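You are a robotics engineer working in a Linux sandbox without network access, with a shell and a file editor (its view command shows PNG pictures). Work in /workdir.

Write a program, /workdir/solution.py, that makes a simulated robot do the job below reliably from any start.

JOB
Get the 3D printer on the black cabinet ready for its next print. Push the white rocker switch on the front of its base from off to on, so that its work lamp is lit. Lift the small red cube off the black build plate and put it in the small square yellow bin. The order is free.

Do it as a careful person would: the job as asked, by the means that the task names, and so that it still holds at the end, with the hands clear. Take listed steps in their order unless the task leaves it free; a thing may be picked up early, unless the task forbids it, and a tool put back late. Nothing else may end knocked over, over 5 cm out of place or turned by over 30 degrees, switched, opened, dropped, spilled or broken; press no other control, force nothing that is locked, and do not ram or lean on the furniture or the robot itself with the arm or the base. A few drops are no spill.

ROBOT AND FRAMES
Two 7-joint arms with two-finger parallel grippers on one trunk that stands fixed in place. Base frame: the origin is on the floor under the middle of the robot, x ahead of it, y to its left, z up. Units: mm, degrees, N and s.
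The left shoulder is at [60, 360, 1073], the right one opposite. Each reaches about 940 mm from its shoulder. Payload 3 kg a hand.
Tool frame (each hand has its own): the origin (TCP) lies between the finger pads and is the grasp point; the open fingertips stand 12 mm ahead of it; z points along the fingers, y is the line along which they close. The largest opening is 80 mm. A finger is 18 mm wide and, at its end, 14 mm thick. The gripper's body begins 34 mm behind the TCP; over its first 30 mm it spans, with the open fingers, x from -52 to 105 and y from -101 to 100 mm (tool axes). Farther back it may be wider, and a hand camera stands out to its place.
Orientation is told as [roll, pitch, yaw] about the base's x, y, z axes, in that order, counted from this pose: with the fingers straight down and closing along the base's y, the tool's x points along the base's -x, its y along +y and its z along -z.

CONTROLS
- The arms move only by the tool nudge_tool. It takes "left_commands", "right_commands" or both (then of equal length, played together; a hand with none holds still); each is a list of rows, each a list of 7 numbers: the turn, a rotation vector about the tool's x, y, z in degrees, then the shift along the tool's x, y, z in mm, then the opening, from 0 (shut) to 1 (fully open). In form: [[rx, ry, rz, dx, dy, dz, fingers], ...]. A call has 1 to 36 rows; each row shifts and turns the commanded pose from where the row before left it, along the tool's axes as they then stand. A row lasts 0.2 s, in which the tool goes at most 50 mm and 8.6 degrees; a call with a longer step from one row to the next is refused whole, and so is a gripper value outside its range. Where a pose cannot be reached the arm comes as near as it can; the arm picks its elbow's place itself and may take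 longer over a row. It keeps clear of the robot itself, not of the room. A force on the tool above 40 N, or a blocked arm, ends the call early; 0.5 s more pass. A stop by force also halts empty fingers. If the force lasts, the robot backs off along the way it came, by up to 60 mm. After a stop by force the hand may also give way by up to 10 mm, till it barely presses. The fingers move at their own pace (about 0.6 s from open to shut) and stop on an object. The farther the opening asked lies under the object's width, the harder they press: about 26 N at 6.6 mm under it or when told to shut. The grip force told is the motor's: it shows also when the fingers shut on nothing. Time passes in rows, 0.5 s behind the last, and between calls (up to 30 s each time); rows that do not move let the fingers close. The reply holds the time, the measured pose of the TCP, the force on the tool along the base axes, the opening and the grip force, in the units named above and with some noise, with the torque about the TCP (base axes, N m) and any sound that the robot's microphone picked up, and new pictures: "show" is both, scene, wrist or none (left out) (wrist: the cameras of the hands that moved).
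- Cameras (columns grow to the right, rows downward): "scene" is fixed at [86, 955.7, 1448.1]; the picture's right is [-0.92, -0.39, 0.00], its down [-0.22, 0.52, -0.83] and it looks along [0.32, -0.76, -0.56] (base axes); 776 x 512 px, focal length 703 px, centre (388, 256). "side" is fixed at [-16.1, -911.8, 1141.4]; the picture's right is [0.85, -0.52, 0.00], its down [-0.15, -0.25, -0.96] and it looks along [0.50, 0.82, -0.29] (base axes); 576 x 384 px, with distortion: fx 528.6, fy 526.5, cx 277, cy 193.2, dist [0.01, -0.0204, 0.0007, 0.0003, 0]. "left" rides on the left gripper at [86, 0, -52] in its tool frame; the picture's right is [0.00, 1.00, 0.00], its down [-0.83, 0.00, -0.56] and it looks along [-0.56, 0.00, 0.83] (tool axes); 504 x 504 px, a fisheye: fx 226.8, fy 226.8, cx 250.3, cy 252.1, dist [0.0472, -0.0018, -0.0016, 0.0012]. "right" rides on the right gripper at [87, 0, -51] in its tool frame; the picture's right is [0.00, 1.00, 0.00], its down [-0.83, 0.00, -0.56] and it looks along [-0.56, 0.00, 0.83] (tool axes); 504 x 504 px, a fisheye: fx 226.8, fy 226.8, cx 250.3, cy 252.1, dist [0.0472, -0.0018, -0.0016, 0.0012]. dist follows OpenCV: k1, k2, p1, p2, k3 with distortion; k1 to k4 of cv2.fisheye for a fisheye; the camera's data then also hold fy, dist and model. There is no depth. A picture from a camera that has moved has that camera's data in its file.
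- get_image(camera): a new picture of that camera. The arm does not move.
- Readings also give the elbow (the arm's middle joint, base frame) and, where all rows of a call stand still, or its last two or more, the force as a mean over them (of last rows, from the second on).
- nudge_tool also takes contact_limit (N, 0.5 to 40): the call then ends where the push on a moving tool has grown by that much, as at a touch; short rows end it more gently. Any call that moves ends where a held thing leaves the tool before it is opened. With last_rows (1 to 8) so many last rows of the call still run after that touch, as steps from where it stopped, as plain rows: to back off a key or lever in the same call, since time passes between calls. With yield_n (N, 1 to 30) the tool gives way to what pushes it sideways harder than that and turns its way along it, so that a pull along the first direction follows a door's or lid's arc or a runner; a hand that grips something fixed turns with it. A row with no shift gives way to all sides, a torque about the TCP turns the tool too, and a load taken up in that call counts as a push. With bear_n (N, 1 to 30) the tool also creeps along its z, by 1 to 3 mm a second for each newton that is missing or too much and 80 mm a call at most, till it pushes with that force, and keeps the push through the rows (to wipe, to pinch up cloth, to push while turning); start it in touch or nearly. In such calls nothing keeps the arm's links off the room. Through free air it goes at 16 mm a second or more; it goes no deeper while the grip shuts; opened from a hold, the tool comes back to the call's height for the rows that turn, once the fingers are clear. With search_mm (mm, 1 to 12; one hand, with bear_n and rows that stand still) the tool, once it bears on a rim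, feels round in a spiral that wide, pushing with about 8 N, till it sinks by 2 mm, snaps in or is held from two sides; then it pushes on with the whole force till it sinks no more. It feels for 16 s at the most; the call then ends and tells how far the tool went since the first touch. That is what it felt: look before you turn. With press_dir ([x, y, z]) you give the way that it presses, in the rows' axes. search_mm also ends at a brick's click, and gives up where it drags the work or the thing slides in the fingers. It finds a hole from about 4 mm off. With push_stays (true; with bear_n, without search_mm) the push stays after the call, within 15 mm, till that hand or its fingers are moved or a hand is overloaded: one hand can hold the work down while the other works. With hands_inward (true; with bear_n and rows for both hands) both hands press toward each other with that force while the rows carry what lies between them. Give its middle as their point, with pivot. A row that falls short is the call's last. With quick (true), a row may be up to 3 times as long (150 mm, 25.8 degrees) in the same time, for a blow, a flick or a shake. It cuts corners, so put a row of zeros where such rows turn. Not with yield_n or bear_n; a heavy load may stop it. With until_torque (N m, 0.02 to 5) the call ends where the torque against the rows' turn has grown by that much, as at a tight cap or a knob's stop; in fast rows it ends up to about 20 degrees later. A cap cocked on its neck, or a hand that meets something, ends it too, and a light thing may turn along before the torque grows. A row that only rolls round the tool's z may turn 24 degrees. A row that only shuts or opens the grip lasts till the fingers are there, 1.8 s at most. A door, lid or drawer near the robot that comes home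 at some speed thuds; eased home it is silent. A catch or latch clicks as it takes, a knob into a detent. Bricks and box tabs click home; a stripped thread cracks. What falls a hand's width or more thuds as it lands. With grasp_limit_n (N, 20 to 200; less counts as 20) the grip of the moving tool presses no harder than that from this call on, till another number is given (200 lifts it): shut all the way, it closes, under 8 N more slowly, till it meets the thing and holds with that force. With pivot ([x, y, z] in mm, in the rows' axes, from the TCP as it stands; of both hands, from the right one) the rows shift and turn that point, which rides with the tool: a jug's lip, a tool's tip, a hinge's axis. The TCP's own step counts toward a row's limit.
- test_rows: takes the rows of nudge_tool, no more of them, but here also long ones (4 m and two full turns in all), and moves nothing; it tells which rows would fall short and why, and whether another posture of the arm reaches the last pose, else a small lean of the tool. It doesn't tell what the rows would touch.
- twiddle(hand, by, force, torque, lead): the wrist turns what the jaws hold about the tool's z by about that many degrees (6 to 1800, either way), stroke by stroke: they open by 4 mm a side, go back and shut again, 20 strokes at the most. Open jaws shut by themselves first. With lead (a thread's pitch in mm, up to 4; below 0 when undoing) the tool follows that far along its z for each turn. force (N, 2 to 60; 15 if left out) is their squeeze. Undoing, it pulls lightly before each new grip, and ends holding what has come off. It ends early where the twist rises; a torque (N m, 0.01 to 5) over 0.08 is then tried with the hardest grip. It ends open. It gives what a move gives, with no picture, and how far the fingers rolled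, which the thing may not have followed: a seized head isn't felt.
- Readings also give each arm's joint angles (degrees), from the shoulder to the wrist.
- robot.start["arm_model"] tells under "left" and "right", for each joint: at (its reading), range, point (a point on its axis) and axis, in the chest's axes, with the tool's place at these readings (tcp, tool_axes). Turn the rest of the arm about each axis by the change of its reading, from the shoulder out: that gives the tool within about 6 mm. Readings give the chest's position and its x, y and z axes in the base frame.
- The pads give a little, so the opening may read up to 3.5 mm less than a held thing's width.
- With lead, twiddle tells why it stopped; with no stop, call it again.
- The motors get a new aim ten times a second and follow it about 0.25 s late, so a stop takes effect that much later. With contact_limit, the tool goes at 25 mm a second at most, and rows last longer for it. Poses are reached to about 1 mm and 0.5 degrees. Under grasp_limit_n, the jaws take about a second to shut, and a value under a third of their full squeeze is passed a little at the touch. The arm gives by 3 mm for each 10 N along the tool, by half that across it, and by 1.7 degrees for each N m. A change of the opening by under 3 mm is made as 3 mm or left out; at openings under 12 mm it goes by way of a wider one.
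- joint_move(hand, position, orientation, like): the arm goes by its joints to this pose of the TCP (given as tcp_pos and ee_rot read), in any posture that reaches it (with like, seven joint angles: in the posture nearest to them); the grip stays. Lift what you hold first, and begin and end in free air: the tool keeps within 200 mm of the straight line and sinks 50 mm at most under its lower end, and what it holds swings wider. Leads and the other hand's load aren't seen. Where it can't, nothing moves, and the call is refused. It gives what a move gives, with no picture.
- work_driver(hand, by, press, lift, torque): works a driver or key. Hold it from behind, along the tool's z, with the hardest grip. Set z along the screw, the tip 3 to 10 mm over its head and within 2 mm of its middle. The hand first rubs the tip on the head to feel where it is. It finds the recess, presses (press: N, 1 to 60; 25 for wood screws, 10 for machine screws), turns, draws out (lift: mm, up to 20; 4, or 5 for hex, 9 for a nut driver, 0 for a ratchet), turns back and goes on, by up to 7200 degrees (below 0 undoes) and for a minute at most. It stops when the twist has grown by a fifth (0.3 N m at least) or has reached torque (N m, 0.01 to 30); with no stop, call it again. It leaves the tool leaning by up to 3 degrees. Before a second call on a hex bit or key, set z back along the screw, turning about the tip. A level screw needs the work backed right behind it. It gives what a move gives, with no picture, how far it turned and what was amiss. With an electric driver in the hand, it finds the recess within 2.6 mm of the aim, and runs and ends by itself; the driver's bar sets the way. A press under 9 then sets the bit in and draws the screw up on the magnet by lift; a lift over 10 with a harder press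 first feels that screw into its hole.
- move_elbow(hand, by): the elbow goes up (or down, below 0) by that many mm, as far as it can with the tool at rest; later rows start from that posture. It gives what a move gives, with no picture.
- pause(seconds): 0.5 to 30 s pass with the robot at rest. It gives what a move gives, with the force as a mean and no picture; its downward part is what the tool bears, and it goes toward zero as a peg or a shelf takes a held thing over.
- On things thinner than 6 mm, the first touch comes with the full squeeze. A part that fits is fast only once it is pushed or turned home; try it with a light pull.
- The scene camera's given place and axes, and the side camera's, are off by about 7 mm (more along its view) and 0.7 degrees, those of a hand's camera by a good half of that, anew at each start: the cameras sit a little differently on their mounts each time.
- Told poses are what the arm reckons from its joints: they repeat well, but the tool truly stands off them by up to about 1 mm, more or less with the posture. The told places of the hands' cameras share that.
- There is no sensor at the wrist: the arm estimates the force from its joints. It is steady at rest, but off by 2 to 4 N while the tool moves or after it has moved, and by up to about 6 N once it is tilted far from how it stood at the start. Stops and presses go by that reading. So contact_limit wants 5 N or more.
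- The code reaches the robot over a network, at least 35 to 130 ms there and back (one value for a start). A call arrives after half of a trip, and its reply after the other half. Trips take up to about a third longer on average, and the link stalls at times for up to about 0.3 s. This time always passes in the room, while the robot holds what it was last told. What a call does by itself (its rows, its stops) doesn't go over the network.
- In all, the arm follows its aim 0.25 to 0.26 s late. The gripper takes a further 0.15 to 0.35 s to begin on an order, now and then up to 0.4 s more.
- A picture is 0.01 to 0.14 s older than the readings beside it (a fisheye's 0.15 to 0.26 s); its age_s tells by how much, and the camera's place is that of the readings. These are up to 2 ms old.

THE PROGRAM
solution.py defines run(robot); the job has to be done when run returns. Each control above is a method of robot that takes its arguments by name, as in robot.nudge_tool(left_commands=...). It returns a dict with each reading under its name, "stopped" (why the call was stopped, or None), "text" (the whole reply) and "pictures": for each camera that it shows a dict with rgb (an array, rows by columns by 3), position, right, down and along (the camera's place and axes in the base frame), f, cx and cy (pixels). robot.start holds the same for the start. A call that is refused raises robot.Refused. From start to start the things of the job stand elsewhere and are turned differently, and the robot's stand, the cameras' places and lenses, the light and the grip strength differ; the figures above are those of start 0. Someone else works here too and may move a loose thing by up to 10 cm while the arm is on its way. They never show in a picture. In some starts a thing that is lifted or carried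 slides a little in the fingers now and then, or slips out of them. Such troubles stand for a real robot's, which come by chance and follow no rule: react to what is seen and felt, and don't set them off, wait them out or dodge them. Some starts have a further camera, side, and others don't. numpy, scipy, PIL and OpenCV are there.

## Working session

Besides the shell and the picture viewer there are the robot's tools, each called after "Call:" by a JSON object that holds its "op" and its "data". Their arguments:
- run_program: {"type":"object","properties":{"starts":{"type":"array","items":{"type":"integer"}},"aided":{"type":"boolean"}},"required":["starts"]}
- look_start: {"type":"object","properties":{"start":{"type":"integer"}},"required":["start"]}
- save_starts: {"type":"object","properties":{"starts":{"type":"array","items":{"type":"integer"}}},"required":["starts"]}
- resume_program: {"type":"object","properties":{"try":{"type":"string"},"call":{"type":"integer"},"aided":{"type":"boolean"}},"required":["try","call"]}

Start 0 reads:
time_s: 0.0
left_tcp_pos: [491.6, 208.2, 998.6]
left_ee_rot: [0.0, 0.1, -0.1]
left_contact_force: [0.0, 0.0, 0.0]
left_wrist_torque: [0.0, 0.0, 0.0]
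left_finger_gap: 80.0
left_grasp_force: 0.0
left_joint angles: [13.0, -9.9, 6.3, 141.3, 1.5, 48.6, 18.2]
left_elbow: [84.0, 345.0, 1398.0]
right_tcp_pos: [508.8, -238.7, 981.6]
right_ee_rot: [0.0, 0.0, 0.0]
right_contact_force: [0.0, 0.0, 0.0]
right_wrist_torque: [0.0, 0.0, 0.0]
right_finger_gap: 80.0
right_grasp_force: 0.1
right_joint angles: [9.6, -7.0, 5.5, 141.0, 0.9, 45.9, 14.5]
right_elbow: [101.0, -344.9, 1397.0]
chest position: [0.1, -0.0, 1073.0]
chest axes: [[1.0, -0.0002, 0.0], [0.0002, 1.0, 0.0], [0.0, 0.0, 1.0]]
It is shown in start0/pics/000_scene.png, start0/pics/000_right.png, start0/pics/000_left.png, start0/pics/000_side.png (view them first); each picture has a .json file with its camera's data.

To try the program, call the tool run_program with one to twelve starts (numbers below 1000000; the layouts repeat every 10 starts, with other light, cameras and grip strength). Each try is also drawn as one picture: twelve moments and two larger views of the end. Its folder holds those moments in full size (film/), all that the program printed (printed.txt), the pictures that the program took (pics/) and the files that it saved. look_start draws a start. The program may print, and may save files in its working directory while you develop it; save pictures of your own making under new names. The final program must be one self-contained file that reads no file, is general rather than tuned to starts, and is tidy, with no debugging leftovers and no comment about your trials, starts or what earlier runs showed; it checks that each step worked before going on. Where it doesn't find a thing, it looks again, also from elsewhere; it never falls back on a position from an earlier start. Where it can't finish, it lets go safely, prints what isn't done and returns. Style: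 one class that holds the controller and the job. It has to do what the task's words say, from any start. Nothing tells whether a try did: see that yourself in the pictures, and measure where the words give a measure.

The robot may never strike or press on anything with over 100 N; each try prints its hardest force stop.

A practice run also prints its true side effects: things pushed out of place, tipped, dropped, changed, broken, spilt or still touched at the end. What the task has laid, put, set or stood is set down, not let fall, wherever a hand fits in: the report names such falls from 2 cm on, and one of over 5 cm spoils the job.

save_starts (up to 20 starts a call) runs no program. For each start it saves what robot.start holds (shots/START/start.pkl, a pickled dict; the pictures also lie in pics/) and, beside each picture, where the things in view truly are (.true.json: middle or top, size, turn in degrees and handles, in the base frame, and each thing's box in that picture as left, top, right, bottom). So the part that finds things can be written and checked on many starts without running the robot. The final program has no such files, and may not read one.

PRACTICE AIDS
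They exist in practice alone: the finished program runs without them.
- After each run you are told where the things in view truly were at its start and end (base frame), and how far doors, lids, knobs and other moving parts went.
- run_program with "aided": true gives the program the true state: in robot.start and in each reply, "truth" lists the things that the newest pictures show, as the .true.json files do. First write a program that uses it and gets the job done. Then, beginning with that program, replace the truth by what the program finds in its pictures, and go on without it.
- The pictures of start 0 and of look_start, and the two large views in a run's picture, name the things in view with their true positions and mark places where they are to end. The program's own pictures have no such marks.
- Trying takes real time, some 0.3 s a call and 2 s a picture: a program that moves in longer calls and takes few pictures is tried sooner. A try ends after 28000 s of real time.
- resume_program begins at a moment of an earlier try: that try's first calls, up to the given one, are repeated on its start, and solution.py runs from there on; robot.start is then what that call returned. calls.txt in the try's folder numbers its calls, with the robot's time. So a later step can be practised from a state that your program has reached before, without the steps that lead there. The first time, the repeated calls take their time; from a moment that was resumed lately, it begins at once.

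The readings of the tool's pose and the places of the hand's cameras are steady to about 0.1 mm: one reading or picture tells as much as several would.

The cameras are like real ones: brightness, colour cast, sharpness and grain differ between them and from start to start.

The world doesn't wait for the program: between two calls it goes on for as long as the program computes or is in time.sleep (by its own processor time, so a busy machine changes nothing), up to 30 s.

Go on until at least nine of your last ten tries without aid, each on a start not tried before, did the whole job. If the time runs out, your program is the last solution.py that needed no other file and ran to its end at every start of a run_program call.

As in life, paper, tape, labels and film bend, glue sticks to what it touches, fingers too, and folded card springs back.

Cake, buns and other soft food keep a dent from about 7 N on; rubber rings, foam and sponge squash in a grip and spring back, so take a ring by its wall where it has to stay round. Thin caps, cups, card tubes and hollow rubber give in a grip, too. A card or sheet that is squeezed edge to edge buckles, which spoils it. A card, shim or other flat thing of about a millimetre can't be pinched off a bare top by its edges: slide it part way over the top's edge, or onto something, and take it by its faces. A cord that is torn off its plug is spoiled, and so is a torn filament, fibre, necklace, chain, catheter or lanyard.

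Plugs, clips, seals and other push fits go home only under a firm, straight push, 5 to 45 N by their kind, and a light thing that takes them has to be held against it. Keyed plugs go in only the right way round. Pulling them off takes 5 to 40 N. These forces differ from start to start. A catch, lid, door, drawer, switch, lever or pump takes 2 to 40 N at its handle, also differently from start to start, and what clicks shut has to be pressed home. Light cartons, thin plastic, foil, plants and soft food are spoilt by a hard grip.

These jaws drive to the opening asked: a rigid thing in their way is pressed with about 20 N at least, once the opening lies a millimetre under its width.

```bash
cd /workdir; ls -laR . | head -50; for f in start0/pics/*.json; do echo $f; cat $f; echo; done; nproc; python3 -c "import cv2, numpy, scipy; print(cv2.__version__, numpy.__version__, scipy.__version__)"
```

```text
.:
total 16
drwxr-xr-x  4 agent agent 4096 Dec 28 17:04 .
drwxr-xr-x 22 root  root  4096 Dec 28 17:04 ..
drwxr-xr-x  2 agent agent 4096 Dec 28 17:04 pics
drwxr-xr-x  3 agent agent 4096 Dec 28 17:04 start0

./pics:
total 8
drwxr-xr-x 2 agent agent 4096 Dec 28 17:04 .
drwxr-xr-x 4 agent agent 4096 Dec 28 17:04 ..

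./start0:
total 12
drwxr-xr-x 3 agent agent 4096 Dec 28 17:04 .
drwxr-xr-x 4 agent agent 4096 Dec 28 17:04 ..
drwxr-xr-x 2 agent agent 4096 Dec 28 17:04 pics

./start0/pics:
total 1708
drwxr-xr-x 2 agent agent   4096 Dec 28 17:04 .
drwxr-xr-x 3 agent agent   4096 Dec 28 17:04 ..
-rw-r--r-- 1 agent agent    271 Jan  1  1970 000_left.json
-rw-r--r-- 1 agent agent 356951 Jan  1  1970 000_left.png
-rw-r--r-- 1 agent agent    267 Jan  1  1970 000_right.json
-rw-r--r-- 1 agent agent 369352 Jan  1  1970 000_right.png
-rw-r--r-- 1 agent agent    192 Jan  1  1970 000_scene.json
-rw-r--r-- 1 agent agent 611244 Jan  1  1970 000_scene.png
-rw-r--r-- 1 agent agent    272 Jan  1  1970 000_side.json
-rw-r--r-- 1 agent agent 373191 Jan  1  1970 000_side.png
start0/pics/000_left.json
{"position": [404.7, 208.4, 1050.9], "right": [0.0021, 1.0, 0.0002], "down": [0.8276, -0.0019, 0.5613], "along": [0.5612, -0.0009, -0.8276], "f": 226.8, "cx": 250.3, "cy": 252.1, "fy": 226.8, "dist": [0.0472, -0.0018, -0.0016, 0.0012], "model": "fisheye", "age_s": 0.194}
start0/pics/000_right.json
{"position": [422.0, -240.0, 1032.8], "right": [0.001, 1.0, 0.0002], "down": [0.8272, -0.001, 0.562], "along": [0.562, -0.0004, -0.8272], "f": 226.8, "cx": 250.3, "cy": 252.1, "fy": 226.8, "dist": [0.0472, -0.0018, -0.0016, 0.0012], "model": "fisheye", "age_s": 0.24}
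start0/pics/000_scene.json
{"position": [86.0, 955.7, 1448.1], "right": [-0.9201, -0.3916, 0.0], "down": [-0.22, 0.517, -0.8272], "along": [0.324, -0.7612, -0.5619], "f": 703.4, "cx": 388.0, "cy": 256.0, "age_s": 0.083}
start0/pics/000_side.json
{"position": [-16.1, -911.8, 1141.4], "right": [0.8524, -0.5228, 0.0], "down": [-0.1521, -0.2481, -0.9567], "along": [0.5002, 0.8156, -0.291], "f": 528.6, "cx": 277.0, "cy": 193.2, "fy": 526.5, "dist": [0.01, -0.0204, 0.0007, 0.0003, 0], "model": "radial", "age_s": 0.072}
2
4.12.0 2.3.5 1.16.1
```

View /workdir/start0/pics/000_scene.png

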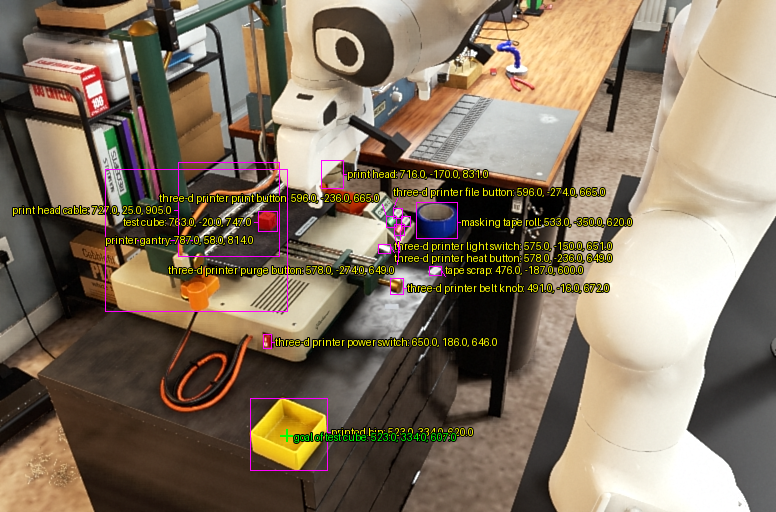

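View /workdir/start0/pics/000_right.png

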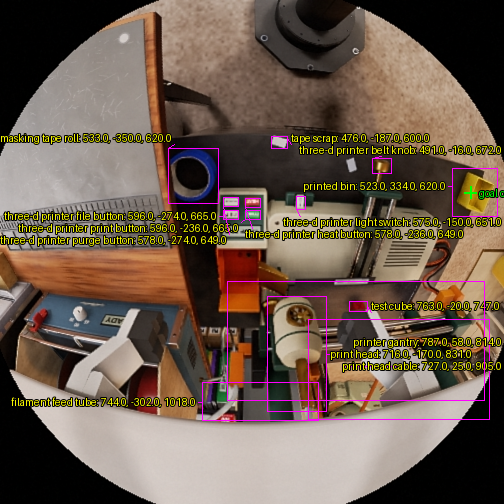

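View /workdir/start0/pics/000_left.png

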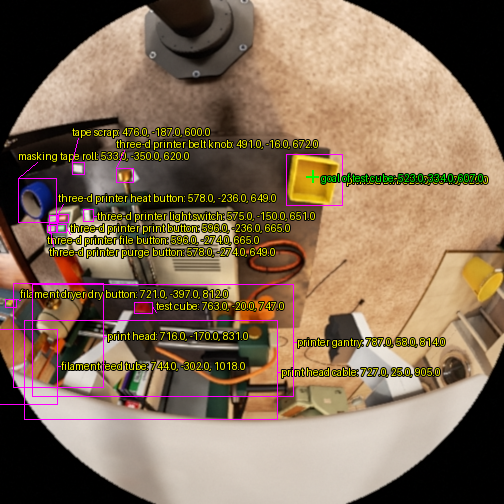

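View /workdir/start0/pics/000_side.png

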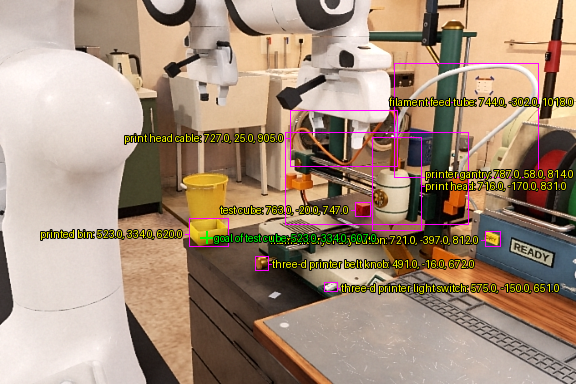

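Call:
{"op": "save_starts", "data": {"starts": [0,1,2,3,4,5,6,7,8,9,10,11,12,13,14,15,16,17,18,19]}}

```text
shots/0: start.pkl, pics/000_scene.true.json, pics/000_right.true.json, pics/000_left.true.json, pics/000_side.true.json
shots/1: start.pkl, pics/000_scene.true.json, pics/000_right.true.json, pics/000_left.true.json, pics/000_side.true.json
shots/2: start.pkl, pics/000_scene.true.json, pics/000_right.true.json, pics/000_left.true.json, pics/000_side.true.json
shots/3: start.pkl, pics/000_scene.true.json, pics/000_right.true.json, pics/000_left.true.json, pics/000_side.true.json
shots/4: start.pkl, pics/000_scene.true.json, pics/000_right.true.json, pics/000_left.true.json, pics/000_side.true.json
shots/5: start.pkl, pics/000_scene.true.json, pics/000_right.true.json, pics/000_left.true.json, pics/000_side.true.json
shots/6: start.pkl, pics/000_scene.true.json, pics/000_right.true.json, pics/000_left.true.json, pics/000_side.true.json
shots/7: start.pkl, pics/000_scene.true.json, pics/000_right.true.json, pics/000_left.true.json, pics/000_side.true.json
shots/8: start.pkl, pics/000_scene.true.json, pics/000_right.true.json, pics/000_left.true.json, pics/000_side.true.json
shots/9: start.pkl, pics/000_scene.true.json, pics/000_right.true.json, pics/000_left.true.json, pics/000_side.true.json
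shots/10: start.pkl, pics/000_scene.true.json, pics/000_right.true.json, pics/000_left.true.json, pics/000_side.true.json
shots/11: start.pkl, pics/000_scene.true.json, pics/000_right.true.json, pics/000_left.true.json, pics/000_side.true.json
shots/12: start.pkl, pics/000_scene.true.json, pics/000_right.true.json, pics/000_left.true.json, pics/000_side.true.json
shots/13: start.pkl, pics/000_scene.true.json, pics/000_right.true.json, pics/000_left.true.json, pics/000_side.true.json
shots/14: start.pkl, pics/000_scene.true.json, pics/000_right.true.json, pics/000_left.true.json, pics/000_side.true.json
shots/15: start.pkl, pics/000_scene.true.json, pics/000_right.true.json, pics/000_left.true.json, pics/000_side.true.json
shots/16: start.pkl, pics/000_scene.true.json, pics/000_right.true.json, pics/000_left.true.json, pics/000_side.true.json
shots/17: start.pkl, pics/000_scene.true.json, pics/000_right.true.json, pics/000_left.true.json, pics/000_side.true.json
shots/18: start.pkl, pics/000_scene.true.json, pics/000_right.true.json, pics/000_left.true.json, pics/000_side.true.json
shots/19: start.pkl, pics/000_scene.true.json, pics/000_right.true.json, pics/000_left.true.json, pics/000_side.true.json
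```

```bash
cd /workdir; ls -R shots/0; cat shots/0/pics/000_scene.true.json; echo; python3 -c "
import pickle
d=pickle.load(open('shots/0/start.pkl','rb'))
for k,v in d.items():
    if k=='pictures':
        for c,p in v.items(): print(c,{kk:(vv if kk!='rgb' else vv.shape) for kk,vv in p.items()})
    else: print(k,repr(v))
"
```

```text
shots/0:
pics
start.pkl

shots/0/pics:
000_left.json
000_left.png
000_left.true.json
000_right.json
000_right.png
000_right.true.json
000_scene.json
000_scene.png
000_scene.true.json
000_side.json
000_side.png
000_side.true.json
{"time_s": 0.0, "things": [{"name": "three-d printer light switch", "centre": [575.0, -150.0, 651.0], "handles": [[575.0, -150.0, 655.0]], "moves": "turns", "axis": [0.0, 1.0, 0.0], "pivot": [576.0, -150.0, 648.0], "now": -12.0, "shut_open": [-12.0, 12.0], "box": [378, 244, 390, 253]}, {"name": "test cube", "centre": [763.0, -20.0, 747.0], "size": [25.0, 25.0, 25.0], "yaw": -90.0, "tilt": 0, "foot_top_z": [734.0, 759.0], "box": [258, 211, 277, 231]}, {"name": "printed bin", "centre": [523.0, 334.0, 620.0], "size": [84.0, 84.0, 40.0], "yaw": 85.0, "tilt": 0, "foot_top_z": [600.0, 640.0], "box": [250, 398, 327, 470]}, {"name": "filament feed tube", "centre": [744.0, -302.0, 1018.0], "corners": [[751.0, -417.0, 1052.0], [705.0, -172.0, 948.0], [705.0, -172.0, 948.0], [745.0, -418.0, 1071.0]], "top_z": 1093.0}, {"name": "print head", "centre": [716.0, -170.0, 831.0], "moves": "slides", "axis": [0.0, 1.0, 0.0], "now": -0.0, "shut_open": [-14.0, 280.0], "box": [321, 160, 343, 188]}, {"name": "print head cable", "centre": [727.0, 25.0, 905.0], "corners": [[726.0, -152.0, 953.0], [740.0, 253.0, 842.0], [739.0, 253.0, 855.0], [726.0, -152.0, 953.0]], "top_z": 993.0, "box": [178, 162, 279, 256]}, {"name": "filament dryer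 dry button", "centre": [721.0, -397.0, 812.0], "handles": [[719.0, -397.0, 812.0]], "moves": "slides", "axis": [1.0, 0.0, 0.0], "now": -0.0, "shut_open": [0.0, 3.0]}, {"name": "three-d printer print button", "centre": [596.0, -236.0, 665.0], "handles": [[595.0, -236.0, 667.0]], "moves": "slides", "axis": [0.65, 0.0, -0.76], "now": -0.0, "shut_open": [0.0, 3.0], "box": [386, 216, 396, 227]}, {"name": "three-d printer file button", "centre": [596.0, -274.0, 665.0], "handles": [[595.0, -274.0, 667.0]], "moves": "slides", "axis": [0.65, 0.0, -0.76], "now": -0.0, "shut_open": [0.0, 3.0], "box": [393, 208, 402, 218]}, {"name": "three-d printer heat button", "centre": [578.0, -236.0, 649.0], "handles": [[577.0, -236.0, 651.0]], "moves": "slides", "axis": [0.65, 0.0, -0.76], "now": -0.0, "shut_open": [0.0, 3.0], "box": [394, 224, 404, 235]}, {"name": "three-d printer purge button", "centre": [578.0, -274.0, 649.0], "handles": [[577.0, -274.0, 651.0]], "moves": "slides", "axis": [0.65, 0.0, -0.76], "now": -0.0, "shut_open": [0.0, 3.0], "box": [401, 216, 410, 226]}, {"name": "masking tape roll", "centre": [533.0, -350.0, 620.0], "size": [92.0, 88.0, 40.0], "yaw": 60.0, "tilt": 0, "foot_top_z": [600.0, 640.0], "box": [416, 202, 457, 238]}, {"name": "printer gantry", "centre": [787.0, 58.0, 814.0], "moves": "slides", "axis": [0.0, 0.0, 1.0], "now": -0.0, "shut_open": [-16.0, 240.0], "box": [105, 169, 287, 311]}, {"name": "three-d printer belt knob", "centre": [491.0, -16.0, 672.0], "handles": [[489.0, -16.0, 672.0]], "moves": "turns", "axis": [1.0, 0.0, 0.0], "pivot": [500.0, -16.0, 672.0], "now": 135.0, "shut_open": [0.0, 270.0], "box": [390, 278, 403, 294]}, {"name": "tape scrap", "centre": [476.0, -187.0, 600.0], "size": [16.0, 26.0, 0.0], "yaw": -15.0, "tilt": 0, "foot_top_z":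 [600.0, 600.0], "box": [429, 266, 441, 275]}, {"name": "three-d printer power switch", "centre": [650.0, 186.0, 646.0], "handles": [[650.0, 190.0, 646.0]], "moves": "turns", "axis": [1.0, 0.0, 0.0], "pivot": [650.0, 183.0, 645.0], "now": 12.0, "shut_open": [-12.0, 12.0], "box": [263, 334, 271, 348]}]}
stopped None
text 'time_s: 0.0\nleft_tcp_pos: [491.6, 208.2, 998.6]\nleft_ee_rot: [0.0, 0.1, -0.1]\nleft_contact_force: [0.0, 0.0, 0.0]\nleft_wrist_torque: [0.0, 0.0, 0.0]\nleft_finger_gap: 80.0\nleft_grasp_force: 0.0\nleft_joint angles: [13.0, -9.9, 6.3, 141.3, 1.5, 48.6, 18.2]\nleft_elbow: [84.0, 345.0, 1398.0]\nright_tcp_pos: [508.8, -238.7, 981.6]\nright_ee_rot: [0.0, 0.0, 0.0]\nright_contact_force: [0.0, 0.0, 0.0]\nright_wrist_torque: [0.0, 0.0, 0.0]\nright_finger_gap: 80.0\nright_grasp_force: 0.1\nright_joint angles: [9.6, -7.0, 5.5, 141.0, 0.9, 45.9, 14.5]\nright_elbow: [101.0, -344.9, 1397.0]\nchest position: [0.1, -0.0, 1073.0]\nchest axes: [[1.0, -0.0002, 0.0], [0.0002, 1.0, 0.0], [0.0, 0.0, 1.0]]'
time_s 0.0
left_tcp_pos [491.6, 208.2, 998.6]
left_ee_rot [0.0, 0.1, -0.1]
left_contact_force [0.0, 0.0, 0.0]
left_wrist_torque [0.0, 0.0, 0.0]
left_finger_gap 80.0
left_grasp_force 0.0
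left_joint angles [13.0, -9.9, 6.3, 141.3, 1.5, 48.6, 18.2]
left_elbow [84.0, 345.0, 1398.0]
right_tcp_pos [508.8, -238.7, 981.6]
right_ee_rot [0.0, 0.0, 0.0]
right_contact_force [0.0, 0.0, 0.0]
right_wrist_torque [0.0, 0.0, 0.0]
right_finger_gap 80.0
right_grasp_force 0.1
right_joint angles [9.6, -7.0, 5.5, 141.0, 0.9, 45.9, 14.5]
right_elbow [101.0, -344.9, 1397.0]
chest position [0.1, -0.0, 1073.0]
chest axes [[1.0, -0.0002, 0.0], [0.0002, 1.0, 0.0], [0.0, 0.0, 1.0]]
scene {'position': array([  86. ,  955.7, 1448.1]), 'right': array([-0.9201, -0.3916,  0.    ]), 'down': array([-0.22  ,  0.517 , -0.8272]), 'along': array([ 0.324 , -0.7612, -0.5619]), 'f': 703.4, 'cx': 388.0, 'cy': 256.0, 'age_s': 0.083, 'rgb': (512, 776, 3)}
right {'position': array([ 422. , -240. , 1032.8]), 'right': array([1.e-03, 1.e+00, 2.e-04]), 'down': array([ 0.8272, -0.001 ,  0.562 ]), 'along': array([ 5.620e-01, -4.000e-04, -8.272e-01]), 'f': 226.8, 'cx': 250.3, 'cy': 252.1, 'fy': 226.8, 'dist': array([ 0.0472, -0.0018, -0.0016,  0.0012]), 'model': 'fisheye', 'age_s': 0.24, 'rgb': (504, 504, 3)}
left {'position': array([ 404.7,  208.4, 1050.9]), 'right': array([2.1e-03, 1.0e+00, 2.0e-04]), 'down': array([ 0.8276, -0.0019,  0.5613]), 'along': array([ 0.5612, -0.0009, -0.8276]), 'f': 226.8, 'cx': 250.3, 'cy': 252.1, 'fy': 226.8, 'dist': array([ 0.0472, -0.0018, -0.0016,  0.0012]), 'model': 'fisheye', 'age_s': 0.194, 'rgb': (504, 504, 3)}
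side {'position': array([ -16.1, -911.8, 1141.4]), 'right': array([ 0.8524, -0.5228,  0.    ]), 'down': array([-0.1521, -0.2481, -0.9567]), 'along': array([ 0.5002,  0.8156, -0.291 ]), 'f': 528.6, 'cx': 277.0, 'cy': 193.2, 'fy': 526.5, 'dist': array([ 0.01  , -0.0204,  0.0007,  0.0003,  0.    ]), 'model': 'radial', 'age_s': 0.072, 'rgb': (384, 576, 3)}
arm_model {'left': {'at': [13.02, -9.9, 6.31, 141.33, 1.48, 48.57, 18.19], 'range': [[-164.0, 164.0], [-99.0, 99.0], [-164.0, 164.0], [6.0, 174.0], [-164.0, 164.0], [-33.0, 179.0], [-209.0, 119.0]], 'point': [[60.0, 360.0, 0.0], [60.0, 360.0, 0.0], [7.1, 372.2, 311.3], [83.7, 345.2, 325.4], [408.1, 235.8, 132.8], [408.1, 235.8, 132.8], [491.6, 208.2, 25.8]], 'axis': [[0.0, 0.0, -1.0], [0.2253, 0.9743, 0.0], [0.1676, -0.0388, -0.9851], [0.3295, 0.944, 0.0189], [-0.7114, 0.235, 0.6624], [0.3134, 0.9496, -0.0004], [0.0009, 0.0002, 1.0]], 'slides': [False, False, False, False, False, False, False], 'tcp': [491.5, 208.2, -74.2], 'tool_axes': [[-1.0, 0.0012, 0.0009], [0.0012, 1.0, -0.0002], [-0.0009, -0.0002, -1.0]]}, 'right': {'at': [9.6, -6.95, 5.55, 141.04, 0.93, 45.88, 14.47], 'range': [[-164.0, 164.0], [-99.0, 99.0], [-164.0, 164.0], [6.0, 174.0], [-164.0, 164.0], [-33.0, 179.0], [-209.0, 119.0]], 'point': [[60.0, -360.0, 0.0], [60.0, -360.0, 0.0], [22.3, -366.4, 313.7], [101.3, -344.9, 323.6], [423.6, -260.5, 115.6], [423.6, -260.5, 115.6], [508.8, -238.5, 8.6]], 'axis': [[0.0, 0.0, 1.0], [-0.1667, 0.986, 0.0], [-0.1194, -0.0202, 0.9926], [-0.2605, 0.9654, -0.0117], [0.6953, 0.1792, -0.6961], [-0.2496, 0.9683, -0.0001], [0.0001, -0.0001, -1.0]], 'slides': [False, False, False, False, False, False, False], 'tcp': [508.8, -238.5, -91.4], 'tool_axes': [[-1.0, 0.0002, -0.0001], [0.0002, 1.0, -0.0001], [0.0001, -0.0001, -1.0]]}}
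```

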